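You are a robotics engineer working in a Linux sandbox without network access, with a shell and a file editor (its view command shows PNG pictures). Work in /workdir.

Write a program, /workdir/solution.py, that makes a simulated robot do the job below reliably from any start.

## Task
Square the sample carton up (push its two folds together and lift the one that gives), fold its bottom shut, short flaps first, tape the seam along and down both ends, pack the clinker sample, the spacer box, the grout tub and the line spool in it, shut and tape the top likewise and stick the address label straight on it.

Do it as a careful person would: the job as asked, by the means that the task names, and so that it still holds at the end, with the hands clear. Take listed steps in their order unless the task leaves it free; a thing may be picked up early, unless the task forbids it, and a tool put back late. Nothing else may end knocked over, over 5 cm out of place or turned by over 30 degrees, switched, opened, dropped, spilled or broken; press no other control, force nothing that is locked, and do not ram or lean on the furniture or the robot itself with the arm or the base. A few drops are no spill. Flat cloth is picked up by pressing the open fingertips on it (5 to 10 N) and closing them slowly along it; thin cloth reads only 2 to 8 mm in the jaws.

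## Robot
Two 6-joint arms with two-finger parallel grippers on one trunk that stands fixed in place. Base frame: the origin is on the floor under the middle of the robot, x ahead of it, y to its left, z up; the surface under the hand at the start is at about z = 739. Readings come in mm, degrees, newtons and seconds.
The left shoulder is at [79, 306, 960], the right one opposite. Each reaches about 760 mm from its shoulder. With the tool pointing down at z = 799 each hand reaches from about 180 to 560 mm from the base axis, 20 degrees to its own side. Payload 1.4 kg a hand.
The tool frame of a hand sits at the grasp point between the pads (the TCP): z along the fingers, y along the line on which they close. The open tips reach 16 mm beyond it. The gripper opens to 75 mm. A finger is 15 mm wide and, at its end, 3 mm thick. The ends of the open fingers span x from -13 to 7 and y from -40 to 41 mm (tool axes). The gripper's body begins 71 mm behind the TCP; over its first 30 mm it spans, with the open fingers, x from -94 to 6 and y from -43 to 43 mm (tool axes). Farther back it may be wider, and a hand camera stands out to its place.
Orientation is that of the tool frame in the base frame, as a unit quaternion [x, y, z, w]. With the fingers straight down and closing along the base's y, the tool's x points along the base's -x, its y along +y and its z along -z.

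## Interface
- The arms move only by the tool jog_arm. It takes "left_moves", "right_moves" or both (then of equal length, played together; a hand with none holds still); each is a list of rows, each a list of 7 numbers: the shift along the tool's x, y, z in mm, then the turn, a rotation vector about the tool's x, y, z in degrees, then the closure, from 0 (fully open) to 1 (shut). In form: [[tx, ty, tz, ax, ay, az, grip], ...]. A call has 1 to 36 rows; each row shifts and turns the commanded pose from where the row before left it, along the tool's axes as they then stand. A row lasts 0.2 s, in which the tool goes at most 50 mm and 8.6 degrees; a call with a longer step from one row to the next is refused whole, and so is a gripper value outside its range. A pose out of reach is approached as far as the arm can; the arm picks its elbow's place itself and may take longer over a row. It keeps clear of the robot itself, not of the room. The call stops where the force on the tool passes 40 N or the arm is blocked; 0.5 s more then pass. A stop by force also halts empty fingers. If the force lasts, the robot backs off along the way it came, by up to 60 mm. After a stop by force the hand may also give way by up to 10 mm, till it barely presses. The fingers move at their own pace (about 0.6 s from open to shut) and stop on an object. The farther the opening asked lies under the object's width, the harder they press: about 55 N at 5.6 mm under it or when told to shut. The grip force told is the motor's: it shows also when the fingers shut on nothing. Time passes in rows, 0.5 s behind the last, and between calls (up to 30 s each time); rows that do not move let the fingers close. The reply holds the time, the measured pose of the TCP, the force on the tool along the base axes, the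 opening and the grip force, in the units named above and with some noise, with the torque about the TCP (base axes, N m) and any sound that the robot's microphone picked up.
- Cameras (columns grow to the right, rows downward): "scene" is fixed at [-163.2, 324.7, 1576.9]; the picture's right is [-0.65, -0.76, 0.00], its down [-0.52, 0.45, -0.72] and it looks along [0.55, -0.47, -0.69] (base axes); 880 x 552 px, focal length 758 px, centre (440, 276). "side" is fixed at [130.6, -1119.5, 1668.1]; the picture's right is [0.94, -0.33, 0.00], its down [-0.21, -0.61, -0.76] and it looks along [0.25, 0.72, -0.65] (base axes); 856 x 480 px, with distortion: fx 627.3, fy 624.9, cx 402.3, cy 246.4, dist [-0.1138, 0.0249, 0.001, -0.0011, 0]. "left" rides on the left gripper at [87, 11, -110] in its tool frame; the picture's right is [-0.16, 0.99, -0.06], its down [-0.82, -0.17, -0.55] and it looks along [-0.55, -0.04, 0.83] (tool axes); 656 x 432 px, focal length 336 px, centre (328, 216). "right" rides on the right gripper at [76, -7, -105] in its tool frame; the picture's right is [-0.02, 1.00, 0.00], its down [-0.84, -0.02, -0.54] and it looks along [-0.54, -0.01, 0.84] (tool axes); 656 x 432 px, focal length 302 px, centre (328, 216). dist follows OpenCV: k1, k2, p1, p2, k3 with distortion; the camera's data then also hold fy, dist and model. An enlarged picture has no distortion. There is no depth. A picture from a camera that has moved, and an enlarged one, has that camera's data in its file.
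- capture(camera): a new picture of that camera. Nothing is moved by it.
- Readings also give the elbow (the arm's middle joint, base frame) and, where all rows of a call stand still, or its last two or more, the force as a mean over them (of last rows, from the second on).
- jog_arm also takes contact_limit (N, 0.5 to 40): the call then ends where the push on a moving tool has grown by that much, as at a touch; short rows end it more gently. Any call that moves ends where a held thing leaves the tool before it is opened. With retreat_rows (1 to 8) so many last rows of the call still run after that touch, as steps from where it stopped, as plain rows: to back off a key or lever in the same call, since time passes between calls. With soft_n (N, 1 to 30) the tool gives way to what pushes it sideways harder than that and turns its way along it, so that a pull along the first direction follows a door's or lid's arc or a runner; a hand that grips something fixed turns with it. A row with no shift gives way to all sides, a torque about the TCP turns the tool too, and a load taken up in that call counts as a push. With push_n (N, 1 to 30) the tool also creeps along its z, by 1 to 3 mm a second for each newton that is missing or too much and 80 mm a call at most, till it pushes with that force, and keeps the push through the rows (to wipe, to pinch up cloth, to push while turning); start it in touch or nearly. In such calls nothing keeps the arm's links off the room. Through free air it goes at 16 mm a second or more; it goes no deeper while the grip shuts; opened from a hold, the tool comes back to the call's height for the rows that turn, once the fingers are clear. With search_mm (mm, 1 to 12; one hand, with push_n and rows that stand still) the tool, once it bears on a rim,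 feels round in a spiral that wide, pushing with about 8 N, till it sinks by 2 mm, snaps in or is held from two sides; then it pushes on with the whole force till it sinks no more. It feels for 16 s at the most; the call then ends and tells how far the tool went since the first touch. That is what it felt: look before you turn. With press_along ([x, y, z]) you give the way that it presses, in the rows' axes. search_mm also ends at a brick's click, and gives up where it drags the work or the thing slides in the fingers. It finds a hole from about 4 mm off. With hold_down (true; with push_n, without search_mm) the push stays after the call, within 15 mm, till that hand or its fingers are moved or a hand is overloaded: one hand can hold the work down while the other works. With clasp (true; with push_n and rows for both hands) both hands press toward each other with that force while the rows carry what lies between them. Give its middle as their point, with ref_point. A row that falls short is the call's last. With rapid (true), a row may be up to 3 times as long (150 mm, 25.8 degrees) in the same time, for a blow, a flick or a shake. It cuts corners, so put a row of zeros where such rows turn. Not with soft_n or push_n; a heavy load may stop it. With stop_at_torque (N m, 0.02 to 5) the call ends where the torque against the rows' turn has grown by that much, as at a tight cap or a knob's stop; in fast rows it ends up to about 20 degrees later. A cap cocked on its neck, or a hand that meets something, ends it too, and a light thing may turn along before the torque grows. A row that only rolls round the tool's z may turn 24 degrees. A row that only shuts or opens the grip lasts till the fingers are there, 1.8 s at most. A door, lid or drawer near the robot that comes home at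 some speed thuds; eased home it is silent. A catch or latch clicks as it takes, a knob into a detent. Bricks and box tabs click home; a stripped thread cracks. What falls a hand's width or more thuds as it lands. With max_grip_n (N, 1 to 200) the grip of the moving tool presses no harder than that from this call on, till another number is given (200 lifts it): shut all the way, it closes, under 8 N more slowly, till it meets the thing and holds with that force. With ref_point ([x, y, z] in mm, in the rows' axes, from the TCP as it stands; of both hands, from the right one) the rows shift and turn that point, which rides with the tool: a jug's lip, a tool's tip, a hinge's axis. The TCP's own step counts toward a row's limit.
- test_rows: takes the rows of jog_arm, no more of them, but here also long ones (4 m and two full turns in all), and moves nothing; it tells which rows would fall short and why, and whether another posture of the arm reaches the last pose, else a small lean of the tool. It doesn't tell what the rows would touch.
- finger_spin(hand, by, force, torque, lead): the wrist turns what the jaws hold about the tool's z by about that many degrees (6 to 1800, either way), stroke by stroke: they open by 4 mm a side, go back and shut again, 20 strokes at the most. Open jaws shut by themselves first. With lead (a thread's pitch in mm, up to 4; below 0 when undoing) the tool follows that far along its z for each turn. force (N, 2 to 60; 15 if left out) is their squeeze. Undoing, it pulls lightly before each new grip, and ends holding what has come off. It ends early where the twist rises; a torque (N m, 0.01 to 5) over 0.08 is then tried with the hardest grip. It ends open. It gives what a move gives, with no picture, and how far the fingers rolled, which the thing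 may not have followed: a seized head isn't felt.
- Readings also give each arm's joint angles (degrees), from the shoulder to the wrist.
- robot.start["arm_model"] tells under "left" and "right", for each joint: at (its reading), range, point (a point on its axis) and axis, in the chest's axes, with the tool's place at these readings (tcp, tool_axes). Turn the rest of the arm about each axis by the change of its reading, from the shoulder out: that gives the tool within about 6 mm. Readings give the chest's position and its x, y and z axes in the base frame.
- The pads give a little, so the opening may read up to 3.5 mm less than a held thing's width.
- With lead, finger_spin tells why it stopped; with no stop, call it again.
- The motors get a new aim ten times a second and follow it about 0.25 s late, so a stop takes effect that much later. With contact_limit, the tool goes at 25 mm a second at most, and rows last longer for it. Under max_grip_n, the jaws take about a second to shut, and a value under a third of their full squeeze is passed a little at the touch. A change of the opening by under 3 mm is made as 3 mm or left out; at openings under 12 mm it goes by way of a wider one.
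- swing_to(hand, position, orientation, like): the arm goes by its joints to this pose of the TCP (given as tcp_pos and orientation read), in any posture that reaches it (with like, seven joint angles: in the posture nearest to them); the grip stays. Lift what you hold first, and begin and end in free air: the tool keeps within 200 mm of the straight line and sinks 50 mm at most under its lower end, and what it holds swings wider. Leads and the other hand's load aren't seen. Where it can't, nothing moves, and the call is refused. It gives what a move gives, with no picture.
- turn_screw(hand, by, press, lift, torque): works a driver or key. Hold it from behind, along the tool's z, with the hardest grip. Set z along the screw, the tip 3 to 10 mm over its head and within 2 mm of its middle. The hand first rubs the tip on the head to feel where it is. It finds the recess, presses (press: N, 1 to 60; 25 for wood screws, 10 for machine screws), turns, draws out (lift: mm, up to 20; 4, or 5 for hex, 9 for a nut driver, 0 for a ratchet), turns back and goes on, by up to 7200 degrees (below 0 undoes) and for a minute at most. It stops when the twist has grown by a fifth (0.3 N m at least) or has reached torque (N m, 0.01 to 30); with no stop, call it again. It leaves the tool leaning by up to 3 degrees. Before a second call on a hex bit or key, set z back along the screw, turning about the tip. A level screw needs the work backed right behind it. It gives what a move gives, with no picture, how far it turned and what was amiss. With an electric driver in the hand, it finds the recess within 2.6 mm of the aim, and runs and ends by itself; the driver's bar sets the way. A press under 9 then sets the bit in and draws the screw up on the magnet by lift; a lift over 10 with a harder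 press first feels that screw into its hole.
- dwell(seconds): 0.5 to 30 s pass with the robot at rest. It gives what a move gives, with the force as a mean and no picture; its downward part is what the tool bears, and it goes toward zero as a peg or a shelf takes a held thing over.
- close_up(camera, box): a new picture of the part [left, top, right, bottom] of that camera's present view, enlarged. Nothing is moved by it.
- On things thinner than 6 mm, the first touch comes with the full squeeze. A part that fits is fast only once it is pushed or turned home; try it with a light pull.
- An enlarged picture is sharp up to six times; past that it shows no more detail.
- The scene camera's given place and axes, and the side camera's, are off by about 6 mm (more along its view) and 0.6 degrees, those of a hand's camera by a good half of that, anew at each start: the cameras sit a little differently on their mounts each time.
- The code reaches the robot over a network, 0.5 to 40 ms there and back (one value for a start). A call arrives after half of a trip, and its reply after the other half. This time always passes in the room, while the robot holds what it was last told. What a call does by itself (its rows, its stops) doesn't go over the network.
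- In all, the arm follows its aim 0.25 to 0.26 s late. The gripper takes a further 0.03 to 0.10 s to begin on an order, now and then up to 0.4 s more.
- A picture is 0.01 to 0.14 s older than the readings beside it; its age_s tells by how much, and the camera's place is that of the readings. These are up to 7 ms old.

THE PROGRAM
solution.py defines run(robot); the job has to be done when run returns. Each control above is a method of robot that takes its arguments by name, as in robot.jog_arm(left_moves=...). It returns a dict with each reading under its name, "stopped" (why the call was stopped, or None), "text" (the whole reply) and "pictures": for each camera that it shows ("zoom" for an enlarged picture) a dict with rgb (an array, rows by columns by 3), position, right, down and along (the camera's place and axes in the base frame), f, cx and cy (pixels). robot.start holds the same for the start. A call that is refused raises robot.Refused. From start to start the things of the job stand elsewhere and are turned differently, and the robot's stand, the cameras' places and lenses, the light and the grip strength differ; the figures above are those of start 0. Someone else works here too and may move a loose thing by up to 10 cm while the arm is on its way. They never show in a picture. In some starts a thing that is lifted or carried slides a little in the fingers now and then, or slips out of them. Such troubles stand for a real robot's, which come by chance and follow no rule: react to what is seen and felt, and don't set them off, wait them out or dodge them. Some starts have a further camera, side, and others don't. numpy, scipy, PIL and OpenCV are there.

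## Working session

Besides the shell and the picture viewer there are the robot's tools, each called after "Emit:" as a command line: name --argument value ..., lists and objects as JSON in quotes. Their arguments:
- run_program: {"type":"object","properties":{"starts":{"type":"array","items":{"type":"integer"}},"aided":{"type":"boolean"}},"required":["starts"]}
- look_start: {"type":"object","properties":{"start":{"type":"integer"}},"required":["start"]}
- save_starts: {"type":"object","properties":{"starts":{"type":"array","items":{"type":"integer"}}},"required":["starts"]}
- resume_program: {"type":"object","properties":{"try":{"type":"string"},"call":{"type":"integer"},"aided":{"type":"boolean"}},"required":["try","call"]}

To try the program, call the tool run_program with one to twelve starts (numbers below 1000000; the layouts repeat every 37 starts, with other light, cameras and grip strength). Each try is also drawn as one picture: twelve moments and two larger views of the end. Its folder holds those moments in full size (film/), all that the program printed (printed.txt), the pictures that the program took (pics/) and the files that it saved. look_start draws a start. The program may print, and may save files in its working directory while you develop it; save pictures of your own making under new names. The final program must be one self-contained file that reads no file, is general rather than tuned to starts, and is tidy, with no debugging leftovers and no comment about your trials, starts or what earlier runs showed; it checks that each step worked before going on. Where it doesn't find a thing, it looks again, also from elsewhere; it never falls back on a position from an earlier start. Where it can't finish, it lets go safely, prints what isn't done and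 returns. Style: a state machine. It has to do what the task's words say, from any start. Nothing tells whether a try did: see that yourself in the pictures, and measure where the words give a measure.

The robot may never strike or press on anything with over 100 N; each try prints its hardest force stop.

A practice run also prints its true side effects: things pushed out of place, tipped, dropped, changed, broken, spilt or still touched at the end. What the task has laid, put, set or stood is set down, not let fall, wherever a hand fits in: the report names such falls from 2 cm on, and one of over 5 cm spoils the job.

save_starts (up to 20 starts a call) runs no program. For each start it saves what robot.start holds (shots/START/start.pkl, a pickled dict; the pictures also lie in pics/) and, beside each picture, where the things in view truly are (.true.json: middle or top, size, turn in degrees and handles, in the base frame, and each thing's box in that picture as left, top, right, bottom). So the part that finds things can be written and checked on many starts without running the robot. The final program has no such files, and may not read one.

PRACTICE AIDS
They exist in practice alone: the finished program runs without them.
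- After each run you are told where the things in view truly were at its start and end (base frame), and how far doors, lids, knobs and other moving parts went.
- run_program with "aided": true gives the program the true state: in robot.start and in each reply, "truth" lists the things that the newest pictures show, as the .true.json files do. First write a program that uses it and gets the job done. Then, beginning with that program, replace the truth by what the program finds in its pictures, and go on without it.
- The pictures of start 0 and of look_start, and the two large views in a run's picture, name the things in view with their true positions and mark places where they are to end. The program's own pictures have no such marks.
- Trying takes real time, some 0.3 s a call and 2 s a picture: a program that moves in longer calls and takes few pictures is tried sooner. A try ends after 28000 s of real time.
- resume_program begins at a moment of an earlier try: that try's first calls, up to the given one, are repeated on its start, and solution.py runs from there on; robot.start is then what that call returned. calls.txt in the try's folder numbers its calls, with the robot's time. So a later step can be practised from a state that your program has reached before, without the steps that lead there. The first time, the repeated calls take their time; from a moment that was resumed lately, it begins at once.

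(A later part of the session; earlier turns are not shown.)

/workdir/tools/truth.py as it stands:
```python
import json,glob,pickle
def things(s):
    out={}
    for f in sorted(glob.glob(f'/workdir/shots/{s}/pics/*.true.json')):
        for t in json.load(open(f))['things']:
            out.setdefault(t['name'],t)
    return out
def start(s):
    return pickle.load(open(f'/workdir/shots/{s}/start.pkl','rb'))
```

View /workdir/tmp/m0.jpg

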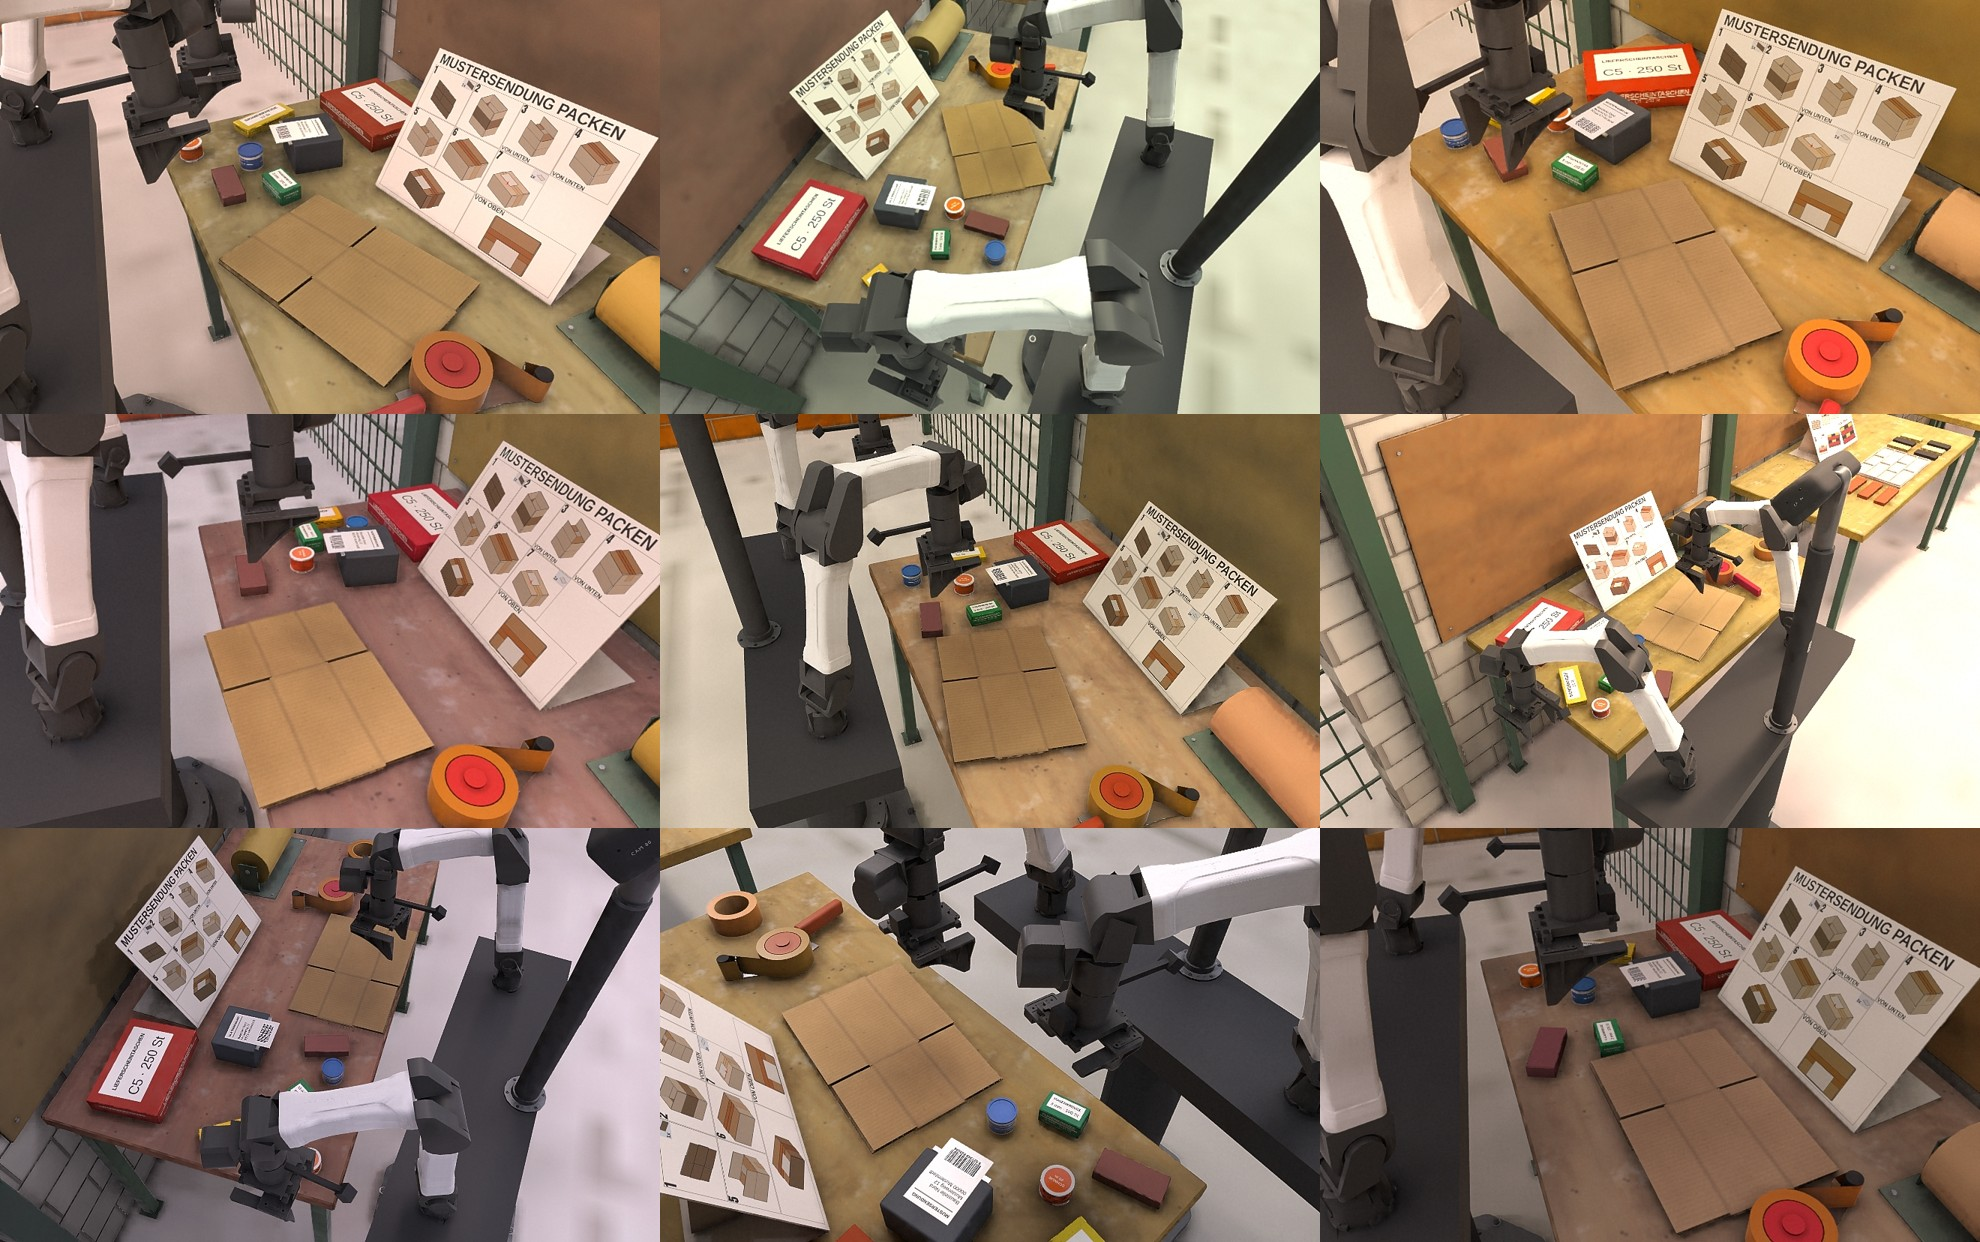

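```bash
cd /workdir; cat > solution.py <<'E'
import numpy as np, json
from PIL import Image
def run(robot):
    for t in robot.start.get('truth',[]): print(t)
    for i,(c,b) in enumerate([('scene',[480,50,880,420]),('scene',[540,60,720,200]),('scene',[700,120,880,270]),('scene',[500,130,700,300]),('scene',[600,210,800,390]),('scene',[480,420,760,552]),('scene',[340,130,470,240])]):
        r=robot.close_up(camera=c,box=b)
        Image.fromarray(r['pictures']['zoom']['rgb']).save(f'z{i}.png')
    print(r['text']); print({k:v for k,v in r['pictures']['zoom'].items() if k!='rgb'}, r['pictures']['zoom']['rgb'].shape)
    r=robot.jog_arm(right_moves=[[0,-40,0,0,0,0,0]]*8)
    print(r['text']); print(r.keys(), r['pictures'].keys())
    print(r.get('truth'))
    r=robot.test_rows(right_moves=[[0,-400,0,0,0,0,0]]*2)
    print(r['text']); print(r.keys())
    r=robot.capture(camera='right')
    print(r['text']); print(r.keys())
    r=robot.dwell(seconds=0.5)
    print(r['text']); print(r.keys())
    print(dir(robot))
E
```

```text
(no output)
```

Emit:
run_program --starts '[1]' --aided true

```text
start 1: the program ran to its end; ended at 5 s after 11 calls; force stops 0; side effects: none; picture: runs/003_start1/film.png
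truly, at the start (base frame, mm): sample carton middle [503.0, -78.0, 737.0], turned -64.0 degrees; clinker sample middle [403.0, 163.0, 748.0], turned 91.0 degrees; sample carton inside top [463.0, -98.0, 819.0], turned -64.0 degrees; spacer box middle [503.0, 113.0, 753.0], turned -76.0 degrees; grout tub middle [470.0, 234.0, 756.0], turned 104.0 degrees; line spool middle [352.0, 319.0, 753.0], turned -140.0 degrees; address label middle [578.0, 221.0, 811.0], turned -94.0 degrees; sample carton left bottom flap middle [411.0, -90.0, 744.0], turned to 0.0 degrees (shut 90.0, open 0.0); sample carton front bottom flap middle [421.0, -118.0, 737.0], turned to 0.0 degrees (shut 90.0, open 0.0); label feeder middle [604.0, 219.0, 773.0], turned -94.0 degrees; sample carton left wall middle [489.0, -51.0, 744.0], turned to 2.0 degrees (shut 90.0, open 0.0); sample carton left top flap middle [567.0, -12.0, 744.0], turned to 0.0 degrees (shut 90.0, open 0.0); crayon pack middle [547.0, 402.0, 746.0], turned 23.0 degrees; sample carton front top flap middle [584.0, -37.0, 737.0], turned to 0.0 degrees (shut 90.0, open 0.0); sample carton back bottom flap middle [492.0, -261.0, 747.0], turned to 0.0 degrees (shut 90.0, open 0.0); sample carton right bottom flap middle [509.0, -287.0, 740.0], turned to -0.0 degrees (shut 90.0, open 0.0)
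truly, at the end (base frame, mm): sample carton middle [503.0, -78.0, 737.0], turned -64.0 degrees; clinker sample middle [403.0, 163.0, 748.0], turned 91.0 degrees; sample carton inside top [463.0, -98.0, 819.0], turned -64.0 degrees; spacer box middle [503.0, 113.0, 753.0], turned -76.0 degrees; grout tub middle [470.0, 234.0, 756.0], turned 104.0 degrees; line spool middle [352.0, 319.0, 753.0], turned -140.0 degrees; address label middle [578.0, 221.0, 811.0], turned -94.0 degrees; label feeder middle [604.0, 219.0, 773.0], turned -94.0 degrees; sample carton left wall middle [489.0, -51.0, 744.0], turned to 2.0 degrees (shut 90.0, open 0.0); sample carton left bottom flap middle [411.0, -90.0, 744.0], turned to 0.0 degrees (shut 90.0, open 0.0); sample carton left top flap middle [567.0, -12.0, 744.0], turned to 0.0 degrees (shut 90.0, open 0.0); sample carton back bottom flap middle [492.0, -261.0, 747.0], turned to 0.0 degrees (shut 90.0, open 0.0); sample carton right bottom flap middle [509.0, -287.0, 740.0], turned to -0.0 degrees (shut 90.0, open 0.0); crayon pack middle [547.0, 402.0, 746.0], turned 23.0 degrees; sample carton front bottom flap middle [421.0, -118.0, 737.0], turned to 0.0 degrees (shut 90.0, open 0.0); sample carton front top flap middle [584.0, -37.0, 737.0], turned to 0.0 degrees (shut 90.0, open 0.0)
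truly, parts that move: sample carton left bottom flap turns from 90 (shut) to 0 (open) degrees: 0 at the start, 0 to 0 on the way, 0 at the end; sample carton front bottom flap turns from 90 (shut) to 0 (open) degrees: 0 at the start, 0 to 0 on the way, 0 at the end; sample carton left wall turns from 90 (shut) to 0 (open) degrees: 2 at the start, 2 to 2 on the way, 2 at the end; sample carton left top flap turns from 90 (shut) to 0 (open) degrees: 0 at the start, 0 to 0 on the way, 0 at the end; sample carton front top flap turns from 90 (shut) to 0 (open) degrees: 0 at the start, 0 to 0 on the way, 0 at the end; sample carton back bottom flap turns from 90 (shut) to 0 (open) degrees: 0 at the start, 0 to 0 on the way, 0 at the end; sample carton right bottom flap turns from 90 (shut) to 0 (open) degrees: -0 at the start, -0 to -0 on the way, -0 at the end
 'sample carton front bottom flap', 'centre': [421.0, -118.0, 737.0], 'handles': [[376.0, -101.0, 737.0]], 'moves': 'turns', 'axis': [-0.45, 0.89, 0.0], 'pivot': [457.0, -100.0, 737.0], 'now': 0.0, 'shut_open': [90.0, 0.0]}, {'name': 'sample carton front top flap', 'centre': [584.0, -37.0, 737.0], 'handles': [[613.0, -23.0, 737.0]], 'moves': 'turns', 'axis': [0.45, -0.89, 0.0], 'pivot': [548.0, -55.0, 737.0], 'now': 0.0, 'shut_open': [90.0, 0.0]}]
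right hand would fall short: row 1, 2 (row 1: joint 4 at its end (1 is at the shoulder); short by 141.0 mm and 0.0 degrees; no clear posture reaches the last pose from here)
dict_keys(['stopped', 'text', 'right hand would fall short', 'truth', 'pictures'])
taken
dict_keys(['stopped', 'text', 'taken', 'truth', 'pictures'])
clock: 4.7
left_tcp_pos: [357.2, 170.2, 949.9]
left_orientation: [0.0, 1.0, 0.004, 0.0]
left_wrist_force: [0.7, 0.7, -0.5]
left_mean force: [-0.03, 0.14, -0.03]
left_wrist_torque: [0.05, 0.01, -0.01]
left_gripper_width: 75.0
left_grasp_force: 0.1
left_joint angles: [21.0, 20.9, 0.0, 86.6, 72.7, 90.5, 21.0]
left_elbow: [167.2, 259.0, 1207.0]
right_tcp_pos: [263.7, -379.4, 984.9]
right_orientation: [0.001, 1.0, 0.0, -0.006]
right_wrist_force: [-0.3, 1.6, -0.9]
right_mean force: [-0.23, 0.75, -0.49]
right_wrist_torque: [-0.03, -0.02, 0.0]
right_gripper_width: 75.0
right_grasp_force: 0.0
right_joint angles: [-17.7, -2.0, 0.0, 105.6, 77.1, 90.2, -17.6]
right_elbow: [70.1, -302.7, 1224.1]
chest position: [0.1, -0.0, 960.0]
chest axes: [[1.0, 0.0, 0.0], [0.0, 1.0, 0.0], [0.0, 0.0, 1.0]]
dict_keys(['stopped', 'text', 'clock', 'left_tcp_pos', 'left_orientation', 'left_wrist_force', 'left_mean force', 'left_wrist_torque', 'left_gripper_width', 'left_grasp_force', 'left_joint angles', 'left_elbow', 'right_tcp_pos', 'right_orientation', 'right_wrist_force', 'right_mean force', 'right_wrist_torque', 'right_gripper_width', 'right_grasp_force', 'right_joint angles', 'right_elbow', 'chest position', 'chest axes', 'truth', 'pictures'])
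['Refused', '__class__', '__copy__', '__deepcopy__', '__delattr__', '__dict__', '__dir__', '__doc__', '__eq__', '__firstlineno__', '__format__', '__ge__', '__getattr__', '__getattribute__', '__getstate__', '__gt__', '__hash__', '__init__', '__init_subclass__', '__le__', '__lt__', '__module__', '__ne__', '__new__', '__reduce__', '__reduce_ex__', '__repr__', '__setattr__', '__sizeof__', '__static_attributes__', '__str__', '__subclasshook__', '__weakref__', '_answer', '_n', 'start']
```

```bash
cd /workdir; ls -R runs/003_start1; cut -c1-400 runs/003_start1/printed.txt | sed -n 18,50p; cat runs/003_start1/calls.txt | cut -c1-200
```

```text
runs/003_start1:
calls.txt
film
film.png
pics
printed.txt
solution.py
z0.png
z1.png
z2.png
z3.png
z4.png
z5.png
z6.png

runs/003_start1/film:
00_0s.png
01_0s.png
02_0s.png
03_0s.png
04_0s.png
05_0s.png
06_5s.png
07_5s.png
08_5s.png
09_5s.png
10_5s.png
11_5s.png

runs/003_start1/pics:
000_left.json
000_left.png
000_right.json
000_right.png
000_scene.json
000_scene.png
000_side.json
000_side.png
001_zoom.json
001_zoom.png
002_zoom.json
002_zoom.png
003_zoom.json
003_zoom.png
004_zoom.json
004_zoom.png
005_zoom.json
005_zoom.png
006_zoom.json
006_zoom.png
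007_zoom.json
007_zoom.png
010_right.json
010_right.png
{'position': array([ 292.7, -709.7, 1391.1]), 'right': array([ 0.9321, -0.3623,  0.    ]), 'down': array([-0.2269, -0.5838, -0.7795]), 'along': array([ 0.2824,  0.7266, -0.6264]), 'f': 3472.8, 'cx': 615.6, 'cy': 732.7, 'age_s': 0.056} (552, 880, 3)
clock: 3.7
left_tcp_pos: [357.2, 170.2, 949.9]
left_orientation: [0.0, 1.0, 0.004, 0.0]
left_wrist_force: [0.0, 0.7, 0.1]
left_wrist_torque: [0.0, 0.0, -0.02]
left_gripper_width: 75.0
left_grasp_force: 0.0
left_joint angles: [21.0, 20.9, 0.0, 86.6, 72.7, 90.5, 21.0]
left_elbow: [167.2, 259.0, 1207.0]
right_tcp_pos: [263.5, -379.5, 984.9]
right_orientation: [0.001, 1.0, 0.001, -0.006]
right_wrist_force: [-1.0, 1.2, -1.0]
right_wrist_torque: [-0.05, -0.06, -0.02]
right_gripper_width: 75.0
right_grasp_force: 0.0
right_joint angles: [-17.7, -2.0, 0.0, 105.6, 77.1, 90.2, -17.7]
right_elbow: [70.1, -302.7, 1224.1]
right joints allow a turn about the tool's z of: [140.0, -100.0]
chest position: [0.1, -0.0, 960.0]
chest axes: [[1.0, 0.0, 0.0], [0.0, 1.0, 0.0], [0.0, 0.0, 1.0]]
dict_keys(['stopped', 'text', 'clock', 'left_tcp_pos', 'left_orientation', 'left_wrist_force', 'left_wrist_torque', 'left_gripper_width', 'left_grasp_force', 'left_joint angles', 'left_elbow', 'right_tcp_pos', 'right_orientation', 'right_wrist_force', 'right_wrist_torque', 'right_gripper_width', 'right_grasp_force', 'right_joint angles', 'right_elbow', "right joints allow a turn about the tool's z
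[{'name': 'sample carton', 'centre': [503.0, -78.0, 737.0], 'size': [220.0, 101.0, 4.0], 'yaw': -64.0, 'tilt': 0, 'foot_top_z': [735.0, 739.0]}, {'name': 'clinker sample', 'centre': [403.0, 163.0, 748.0], 'size': [108.0, 49.0, 25.0], 'yaw': 91.0, 'tilt': 0, 'foot_top_z': [735.0, 760.0]}, {'name': 'sample carton inside', 'top': [463.0, -98.0, 819.0], 'size': [208.0, 148.0], 'yaw': -64.0}, {'name': 
right hand would fall short: row 1, 2 (row 1: joint 4 at its end (1 is at the shoulder); short by 141.0 mm and 0.0 degrees; no clear posture reaches the last pose from here)
dict_keys(['stopped', 'text', 'right hand would fall short', 'truth', 'pictures'])
taken
dict_keys(['stopped', 'text', 'taken', 'truth', 'pictures'])
clock: 4.7
left_tcp_pos: [357.2, 170.2, 949.9]
left_orientation: [0.0, 1.0, 0.004, 0.0]
left_wrist_force: [0.7, 0.7, -0.5]
left_mean force: [-0.03, 0.14, -0.03]
left_wrist_torque: [0.05, 0.01, -0.01]
1 0.1 s close_up
2 0.3 s close_up
3 0.5 s close_up
4 0.7 s close_up
5 0.9 s close_up
6 1.1 s close_up
7 1.4 s close_up
8 3.7 s jog_arm
9 3.7 s test_rows
10 3.7 s capture
11 4.7 s dwell
```

View /workdir/runs/003_start1/z0.png

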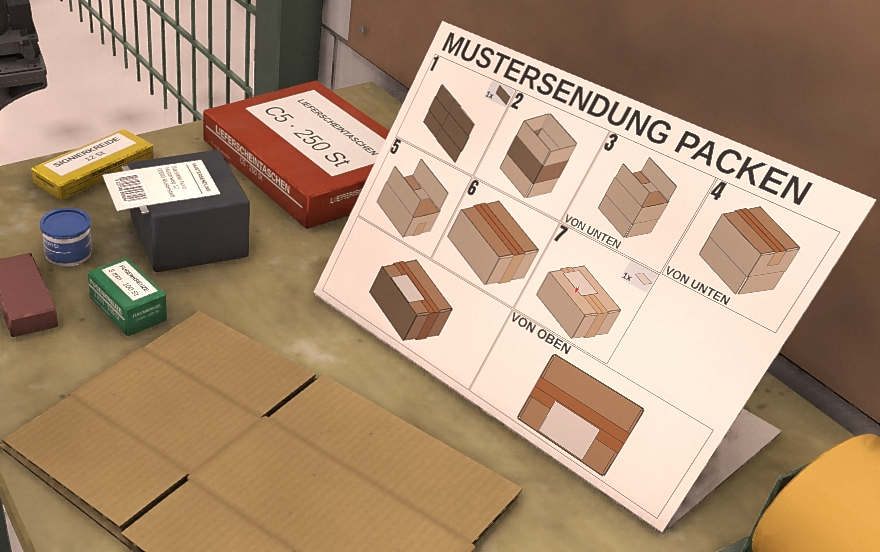

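View /workdir/runs/003_start1/z5.png

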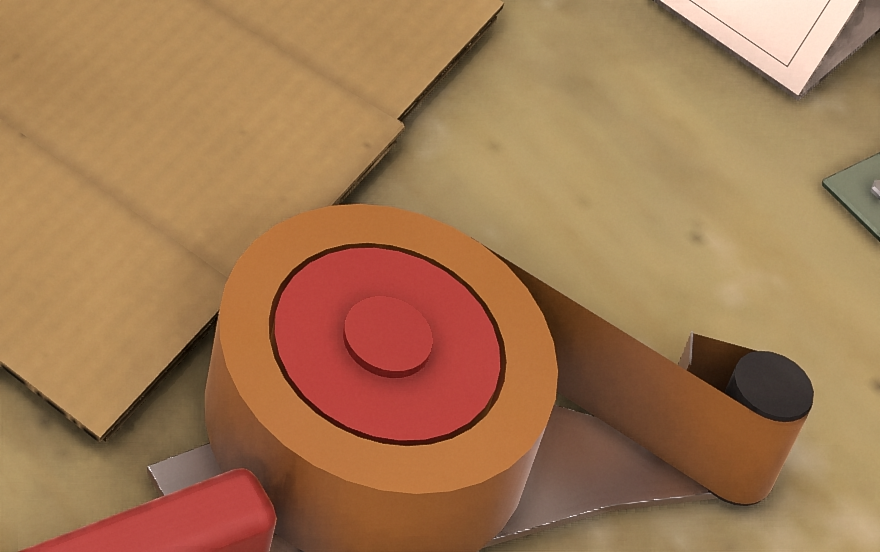

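```bash
cd /workdir; cat > tools/cam.py <<'E'
import numpy as np, cv2, json
from PIL import Image
def load(p):
    d=json.load(open(p.replace('.png','.json')))
    d={k:(np.array(v) if isinstance(v,list) else v) for k,v in d.items()}
    d['rgb']=np.array(Image.open(p).convert('RGB')); return d
def project(c,P):
    d=np.asarray(P,float)-c['position']
    z=d@c['along']; z=np.where(z>1,z,np.nan)
    x=d@c['right']/z; y=d@c['down']/z
    if 'dist' in c:
        k1,k2,p1,p2,k3=c['dist']; r=x*x+y*y; g=1+k1*r+k2*r*r+k3*r**3
        x,y=x*g+2*p1*x*y+p2*(r+2*x*x),y*g+p1*(r+2*y*y)+2*p2*x*y
    return np.stack([c['cx']+c['f']*x,c['cy']+c.get('fy',c['f'])*y],-1)
def ray(c,u):
    u=np.asarray(u,float)
    x=(u[...,0]-c['cx'])/c['f']; y=(u[...,1]-c['cy'])/c.get('fy',c['f'])
    if 'dist' in c:
        q=cv2.undistortPoints(np.stack([x,y],-1).reshape(-1,1,2),np.eye(3),np.array(c['dist'],float)).reshape(u.shape); x,y=q[...,0],q[...,1]
    d=x[...,None]*c['right']+y[...,None]*c['down']+c['along']
    return d/np.linalg.norm(d,axis=-1,keepdims=True)
def onz(c,u,z):
    d=ray(c,u); return c['position']+d*((z-c['position'][2])/d[...,2])[...,None]
def top(c,z,x0=100,x1=900,y0=-900,y1=600,mm=2):
    xs=np.arange(x1,x0,-mm); ys=np.arange(y1,y0,-mm)
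    X,Y=np.meshgrid(xs,ys,indexing='ij')
    u=np.nan_to_num(project(c,np.stack([X,Y,np.full(X.shape,z)],-1)),nan=-9).astype(np.float32)
    return cv2.remap(c['rgb'],u[...,0]-.5,u[...,1]-.5,cv2.INTER_LINEAR)
E
python3 -c "
import sys; sys.path.insert(0,'tools')
from truth import *; from cam import *
ims=[]
for s in range(37):
    d=start(s); T=things(s); z=T['sample carton inside']['top'][2]-84
    a=top(d['pictures']['scene'],z,mm=3.8)
    for x in range(200,900,100):
        for y in range(-800,600,100): cv2.circle(a,(int((600-y)/3.8),int((900-x)/3.8)),1,(0,255,255) if y else (255,0,0),-1)
    cv2.putText(a,str(s),(2,20),0,.7,(255,255,0),2); ims.append(a)
ims+= [ims[0]*0]*3
Image.fromarray(np.vstack([np.hstack(ims[i*5:i*5+5]) for i in range(8)])).save('tmp/tops.jpg',quality=90)
"
```

```text
(no output)
```

View /workdir/tmp/tops.jpg

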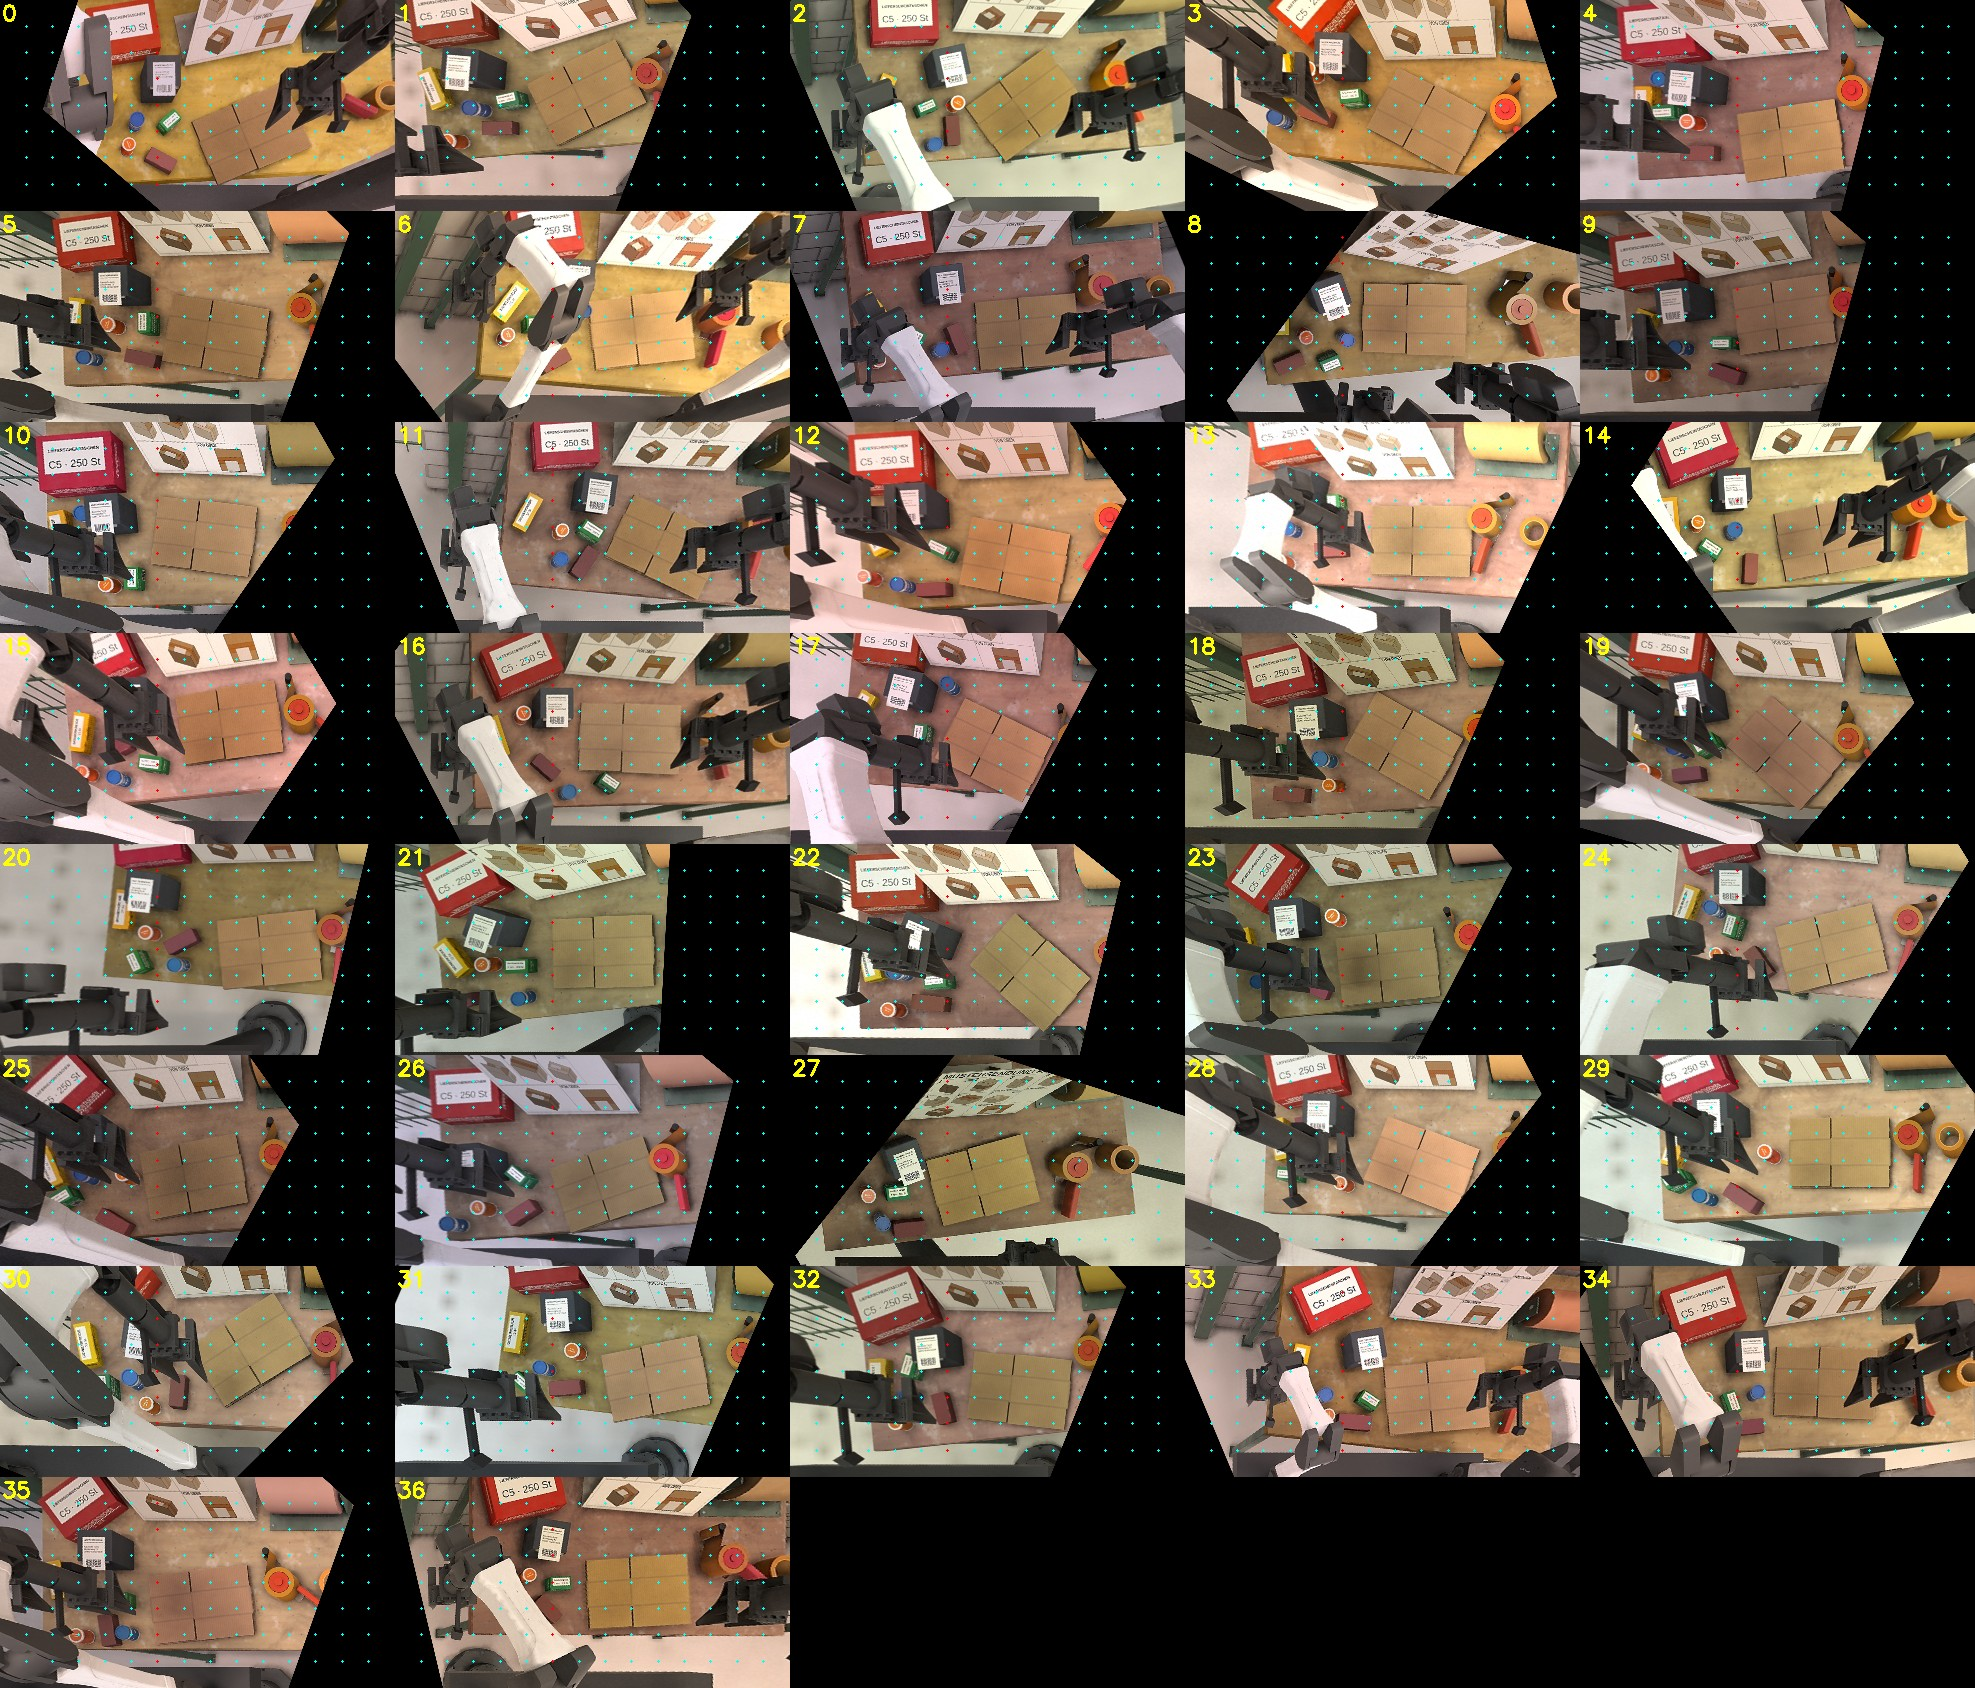

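```bash
cd /workdir; mkdir -p src exp; cat > src/a_base.py <<'E'
import math

import cv2
import numpy as np
from scipy import ndimage, optimize
from scipy.spatial.transform import Rotation

X, Y, Z = np.eye(3)
SIDES = ("left", "right")


class Trouble(Exception):
    """A step did not work out."""


# ---------------------------------------------------------------- geometry

def vec(*values):
    return np.array(values, float)


def norm(v):
    return float(np.linalg.norm(v))


def unit(v):
    v = np.asarray(v, float)
    return v / np.linalg.norm(v, axis=-1, keepdims=True)


def wrap(angle, period=360.0):
    return (angle + period / 2) % period - period / 2


def sin(angle):
    return math.sin(math.radians(angle))


def cos(angle):
    return math.cos(math.radians(angle))


def atan2(y, x):
    return math.degrees(math.atan2(y, x))


def heading(v):
    return atan2(v[1], v[0])


def rot(turn):
    """Rotation matrix of a rotation vector in degrees."""
    return cv2.Rodrigues(np.radians(np.asarray(turn, float)))[0]


def turn_of(matrix):
    """Rotation vector in degrees of a rotation matrix or pose."""
    return Rotation.from_matrix(matrix[:3, :3]).as_rotvec(degrees=True)


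def pose(position=(0, 0, 0), axes=None):
    out = np.eye(4)
    out[:3, 3] = position
    if axes is not None:
        out[:3, :3] = axes[:3, :3]
    return out


def inverse(frame):
    return pose(-frame[:3, :3].T @ frame[:3, 3], frame[:3, :3].T)


def apply(frame, points):
    return np.asarray(points, float) @ frame[:3, :3].T + frame[:3, 3]


def shifted(frame, by):
    """The pose moved along the axes that it is given in."""
    return pose(frame[:3, 3] + by, frame)


def about(point, turn):
    """The motion that turns by a rotation vector about a point."""
    point, matrix = np.asarray(point, float), rot(turn)
    return pose(point - matrix @ point, matrix)


def axes_zx(z, x):
    """Axes with the given z and with x as near to the given one as can be."""
    z = unit(z)
    y = unit(np.cross(z, x))
    return np.column_stack([np.cross(y, z), y, z])


def blend(a, b, share):
    turn = turn_of(a[:3, :3].T @ b[:3, :3])
    return pose(a[:3, 3] + share * (b[:3, 3] - a[:3, 3]), a[:3, :3] @ rot(share * turn))


def gap(a, b):
    """Distance and angle between two poses."""
    return norm(a[:3, 3] - b[:3, 3]), norm(turn_of(a[:3, :3].T @ b[:3, :3]))


def pointing(yaw, pitch=0.0, roll=0.0):
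    """Tool axes: fingers down, then raised by pitch toward the heading yaw, rolled about themselves."""
    return rot(yaw * Z) @ rot(-pitch * Y) @ np.diag([-1.0, 1.0, -1.0]) @ rot(roll * Z)
E
cat > src/b_arm.py <<'E'


# ---------------------------------------------------------------- arm model

class Chain:
    """Kinematics of one arm: a turntable, three parallel pitch joints, a wrist yaw and a roll."""

    USED = [0, 1, 3, 4, 5, 6]

    def __init__(self, model, chest):
        self.at = np.array(model["at"])[self.USED]
        self.range = np.array(model["range"])[self.USED]
        self.point = np.array(model["point"])[self.USED] + chest
        self.axis = unit(np.array(model["axis"])[self.USED])
        self.tool = pose(np.array(model["tcp"]) + chest,
                         Rotation.from_matrix(np.array(model["tool_axes"]).T).as_matrix())
        upright = vec(0, 0, 90, 90, 90, 0)
        links = self.links(upright)
        self.tool = links[-1] @ self.tool
        self.point = np.array([apply(link, p) for link, p in zip(links, self.point)])
        self.axis = np.array([link[:3, :3] @ a for link, a in zip(links, self.axis)])
        self.at = upright
        self.foot = self.point[0]
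        wrist = vec(self.point[5][0], self.foot[1], self.point[4][2])
        self.wrist_in_tool = apply(inverse(self.tool), wrist)
        self.wrist_drop = self.point[3][2] - wrist[2]
        upper, fore = self.point[2] - self.point[1], self.point[3] - self.point[2]
        self.upper, self.fore = norm(upper), norm(fore)
        self.fore_lean = atan2(fore[0], fore[2])
        self.sense = np.sign([self.axis[0][2], self.axis[4][0], self.axis[5][2]])

    def links(self, joints):
        out, total = [], np.eye(4)
        for point, axis, change in zip(self.point, self.axis, joints - self.at):
            total = total @ about(point, axis * change)
            out.append(total)
        return out

    def forward(self, joints):
        return self.links(joints)[-1] @ self.tool

    def solve(self, tool):
        """Joint angles for a tool pose, and the degrees left to the nearest limit (below 0: out of reach)."""
        wrist = apply(tool, self.wrist_in_tool)
        yaw = heading(wrist - self.foot)
        c, s = cos(yaw), sin(yaw)
        m = np.array([[c, s, 0], [-s, c, 0], [0, 0, 1]]) @ tool[:3, :3] @ self.tool[:3, :3].T
        side = math.degrees(math.asin(max(-1.0, min(1.0, -m[1, 2]))))
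        pitch, roll = atan2(m[0, 2], m[2, 2]), atan2(m[1, 0], m[1, 1])
        out = math.hypot(*(wrist - self.foot)[:2]) - (self.point[1][0] - self.foot[0]) + self.wrist_drop * sin(pitch)
        up = wrist[2] - self.point[1][2] + self.wrist_drop * cos(pitch)
        span = math.hypot(out, up)
        beyond = max(0.0, span - self.upper - self.fore)
        bend = (span ** 2 - self.upper ** 2 - self.fore ** 2) / (2 * self.upper * self.fore)
        bend = math.degrees(math.acos(max(-1.0, min(1.0, bend))))
        shoulder = atan2(out, up) - atan2(self.fore * sin(bend), self.upper + self.fore * cos(bend))
        elbow = bend - self.fore_lean
        joints = self.at + vec(yaw * self.sense[0], shoulder, elbow, pitch - shoulder - elbow,
                               side * self.sense[1], roll * self.sense[2])
        spare = min((joints - self.range[:, 0]).min(), (self.range[:, 1] - joints).min(), bend - 12 - beyond)
        return joints, float(spare)
E
cat > src/c_rig.py <<'E'


# ---------------------------------------------------------------- motion

class Hand:
    def __init__(self, side, chain):
        self.side, self.chain = side, chain
        self.grip = 0.0
        self.aim = None

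    def take(self, reply):
        s = self.side
        self.read = pose(reply[s + "_tcp_pos"], Rotation.from_quat(reply[s + "_orientation"]).as_matrix())
        self.joints = np.array(reply[s + "_joint angles"])[Chain.USED]
        self.force = np.array(reply.get(s + "_mean force", reply[s + "_wrist_force"]))
        self.torque = np.array(reply[s + "_wrist_torque"])
        self.width = reply[s + "_gripper_width"]


class Rig:
    def __init__(self, robot, model=None):
        self.robot = robot
        start = robot.start
        model = start.get("arm_model", model)
        self.left, self.right = (Hand(s, Chain(model[s], vec(0, 0, 960))) for s in SIDES)
        self.hands = {"left": self.left, "right": self.right}
        self.take(start)
        for hand in self.hands.values():
            hand.aim = hand.read.copy()

    def take(self, reply):
        self.reply = reply
        if "left_tcp_pos" in reply:
            for hand in self.hands.values():
                hand.take(reply)
        return reply

    def go(self, left=None, right=None, step=35.0, turn=7.0, lg=None, rg=None, hold=0, **options):
        paths = {s: (p if isinstance(p, list) else [p]) for s, p in zip(SIDES, (left, right)) if p is not None}
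        for s, g in zip(SIDES, (lg, rg)):
            if g is not None:
                self.hands[s].grip = g
                paths.setdefault(s, [self.hands[s].aim] * max([1] + [len(p) for p in paths.values()]))
        dense = {s: [self.hands[s].aim] for s in paths}
        for k in range(len(next(iter(paths.values())))):
            gaps = [gap(dense[s][-1], paths[s][k]) for s in paths]
            n = max(1, *(math.ceil(max(d / step, a / turn)) for d, a in gaps))
            for s in paths:
                a = dense[s][-1]
                dense[s] += [blend(a, paths[s][k], (i + 1) / n) for i in range(n)]
        for s in paths:
            dense[s] += [dense[s][-1]] * hold
        total = len(next(iter(dense.values()))) - 1
        for first in range(0, total, 36):
            rows = {}
            for s, d in dense.items():
                part = d[first:first + 37]
                steps = [inverse(a) @ b for a, b in zip(part, part[1:])]
                rows[s + "_moves"] = [[*map(float, m[:3, 3]), *map(float, turn_of(m)), float(self.hands[s].grip)] for m in steps]
                self.hands[s].aim = part[-1]
            reply = self.take(self.robot.jog_arm(**rows, **options))
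            if reply["stopped"]:
                print("STOPPED", reply["stopped"])
                for s in paths:
                    self.hands[s].aim = self.hands[s].read.copy()
                break
        return reply
E
cat > exp/common.py <<'E'

np.set_printoptions(precision=1, suppress=True, linewidth=200)
from PIL import Image
import pickle
def show(rig, tag='', sides=SIDES):
    for s in sides:
        h=rig.hands[s]
        print(f'#{rig.robot._n}', tag, s[0].upper(), 'p', h.read[:3,3], 'err', h.read[:3,3]-h.aim[:3,3], 'a', turn_of(h.read[:3,:3]@h.aim[:3,:3].T), 'F', h.force, 'T', np.round(h.torque*10,1), 'w', h.width, 'q', h.joints.round().astype(int))
    known=('left_','right_','chest','clock','stopped','text','truth','pictures','left joints allow','right joints allow')
    for k,v in rig.reply.items():
        if not k.startswith(known) and k!='arm_model': print('   >>',k,v)
def truth(rig):
    return {t['name']:t for t in rig.reply.get('truth',[])}
def cstate(rig,tag=''):
    T=truth(rig); c=T.get('sample carton')
    print('   C',tag,(c['centre'],c['yaw'],c['tilt']) if c else None,' '.join(''.join(w[0] for w in n.split()[2:]).upper()+'='+str(int(t['now'])) for n,t in sorted(T.items()) if 'now' in t))
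def snap(rig,cam,name=None,box=None):
    r=rig.robot.close_up(camera=cam,box=box) if box else rig.robot.capture(camera=cam)
    p=r['pictures']['zoom' if box else cam]
    if name: Image.fromarray(p['rgb']).save(name+'.png')
    return p
E
cat > tools/mk.sh <<'E'
#!/bin/bash
# usage: mk.sh exp/foo.py : builds solution.py from src/*.py + exp/common.py + the experiment
cd /workdir; cat src/[a-y]_*.py exp/common.py "$@" > solution.py; python3 -m py_compile solution.py && echo built
E
chmod +x tools/mk.sh
cat > exp/e1.py <<'E'
def run(robot):
    rig=Rig(robot); R=rig.right
    print(rig.reply['pictures'].keys())
    for i in range(3):
        rig.go(right=shifted(R.aim,vec(30,-100,0))); show(rig,'mv',['right']); print(rig.reply['pictures'].keys())
    for i in range(4):
        rig.go(right=R.aim); show(rig,'zero',['right'])
    for i in range(5):
        rig.go(right=shifted(R.aim,vec(0,0,1))); show(rig,'up1',['right'])
    k=0
    for p,yaw,pitch in [((420,-590,950),-30,-25),((500,-590,900),-30,-20),((430,-450,850),-60,20),((380,-700,850),20,20),((330,-560,820),-30,20),((520,-420,830),-80,30)]:
        T=pose(p,pointing(yaw,pitch)); print(R.chain.solve(T))
        rig.go(right=[shifted(R.aim,vec(0,0,max(0,920-R.aim[2,3]))),pose((p[0],p[1],max(920,p[2])),T),T]); show(rig,'view',['right'])
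        print(gap(R.chain.forward(R.joints),R.read))
        snap(rig,'right',f'v{k}'); k+=1
E
tools/mk.sh exp/e1.py; python3 -c "
import sys; sys.path.insert(0,'tools')
from truth import *; from solution import *
for s in (0,5):
  d=start(s)
  for side in SIDES:
    c=Chain(d['arm_model'][side],vec(0,0,960))
    if s==0: print(c.point,c.axis,c.tool,c.wrist_in_tool,c.wrist_drop,c.upper,c.fore,c.fore_lean)
    for q in ([10,20,100,30,60,40],[-50,50,70,-30,130,-100]):
        print(c.solve(c.forward(np.array(q,float))))
"
```

```text
built
[[  60.   300.   919.1]
 [  80.   300.   960. ]
 [  80.   300.  1224. ]
 [ 325.   300.  1283.9]
 [ 364.5  300.  1210. ]
 [ 325.   300.  1174.7]] [[ 0.  0. -1.]
 [-0.  1.  0.]
 [-0.  1.  0.]
 [-0.  1. -0.]
 [ 1.  0. -0.]
 [ 0. -0.  1.]] [[  -1.    -0.    -0.   281. ]
 [  -0.     1.     0.   300. ]
 [   0.     0.    -1.  1043.6]
 [   0.     0.     0.     1. ]] [ -44.    -0.  -166.3] 73.93944048640014 263.95005209319413 252.2069784918729 76.24425120569208
(array([ 10.,  20., 100.,  30.,  60.,  40.]), 57.99815431737157)
(array([ -50.,   50.,   70.,  -30.,  130., -100.]), 18.00144949576108)
[[  60.  -300.   919.1]
 [  80.  -299.9  960. ]
 [  80.  -300.  1224. ]
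 [ 325.  -300.  1284.1]
 [ 364.4 -300.  1210. ]
 [ 324.9 -300.  1174.8]] [[ 0.  0.  1.]
 [ 0.  1. -0.]
 [ 0.  1.  0.]
 [ 0.  1.  0.]
 [-1.  0. -0.]
 [ 0. -0. -1.]] [[  -1.    -0.     0.   281. ]
 [  -0.     1.    -0.  -300. ]
 [  -0.    -0.    -1.  1043.8]
 [   0.     0.     0.     1. ]] [ -44.    -0.  -166.3] 74.02066822647726 263.99941287813516 252.2595092360245 76.22423959753596
(array([ 10.,  20., 100.,  30.,  60.,  40.]), 57.99601435628372)
(array([ -50.,   50.,   70.,  -30.,  130., -100.]), 18.001379786222188)
(array([ 10.,  20., 100.,  30.,  60.,  40.]), 57.9955815266812)
(array([ -50.,   50.,   70.,  -30.,  130., -100.]), 17.99631745856314)
(array([ 10.,  20., 100.,  30.,  60.,  40.]), 58.00553839457081)
(array([ -50.,   50.,   70.,  -30.,  130., -100.]), 17.99729135633727)
```

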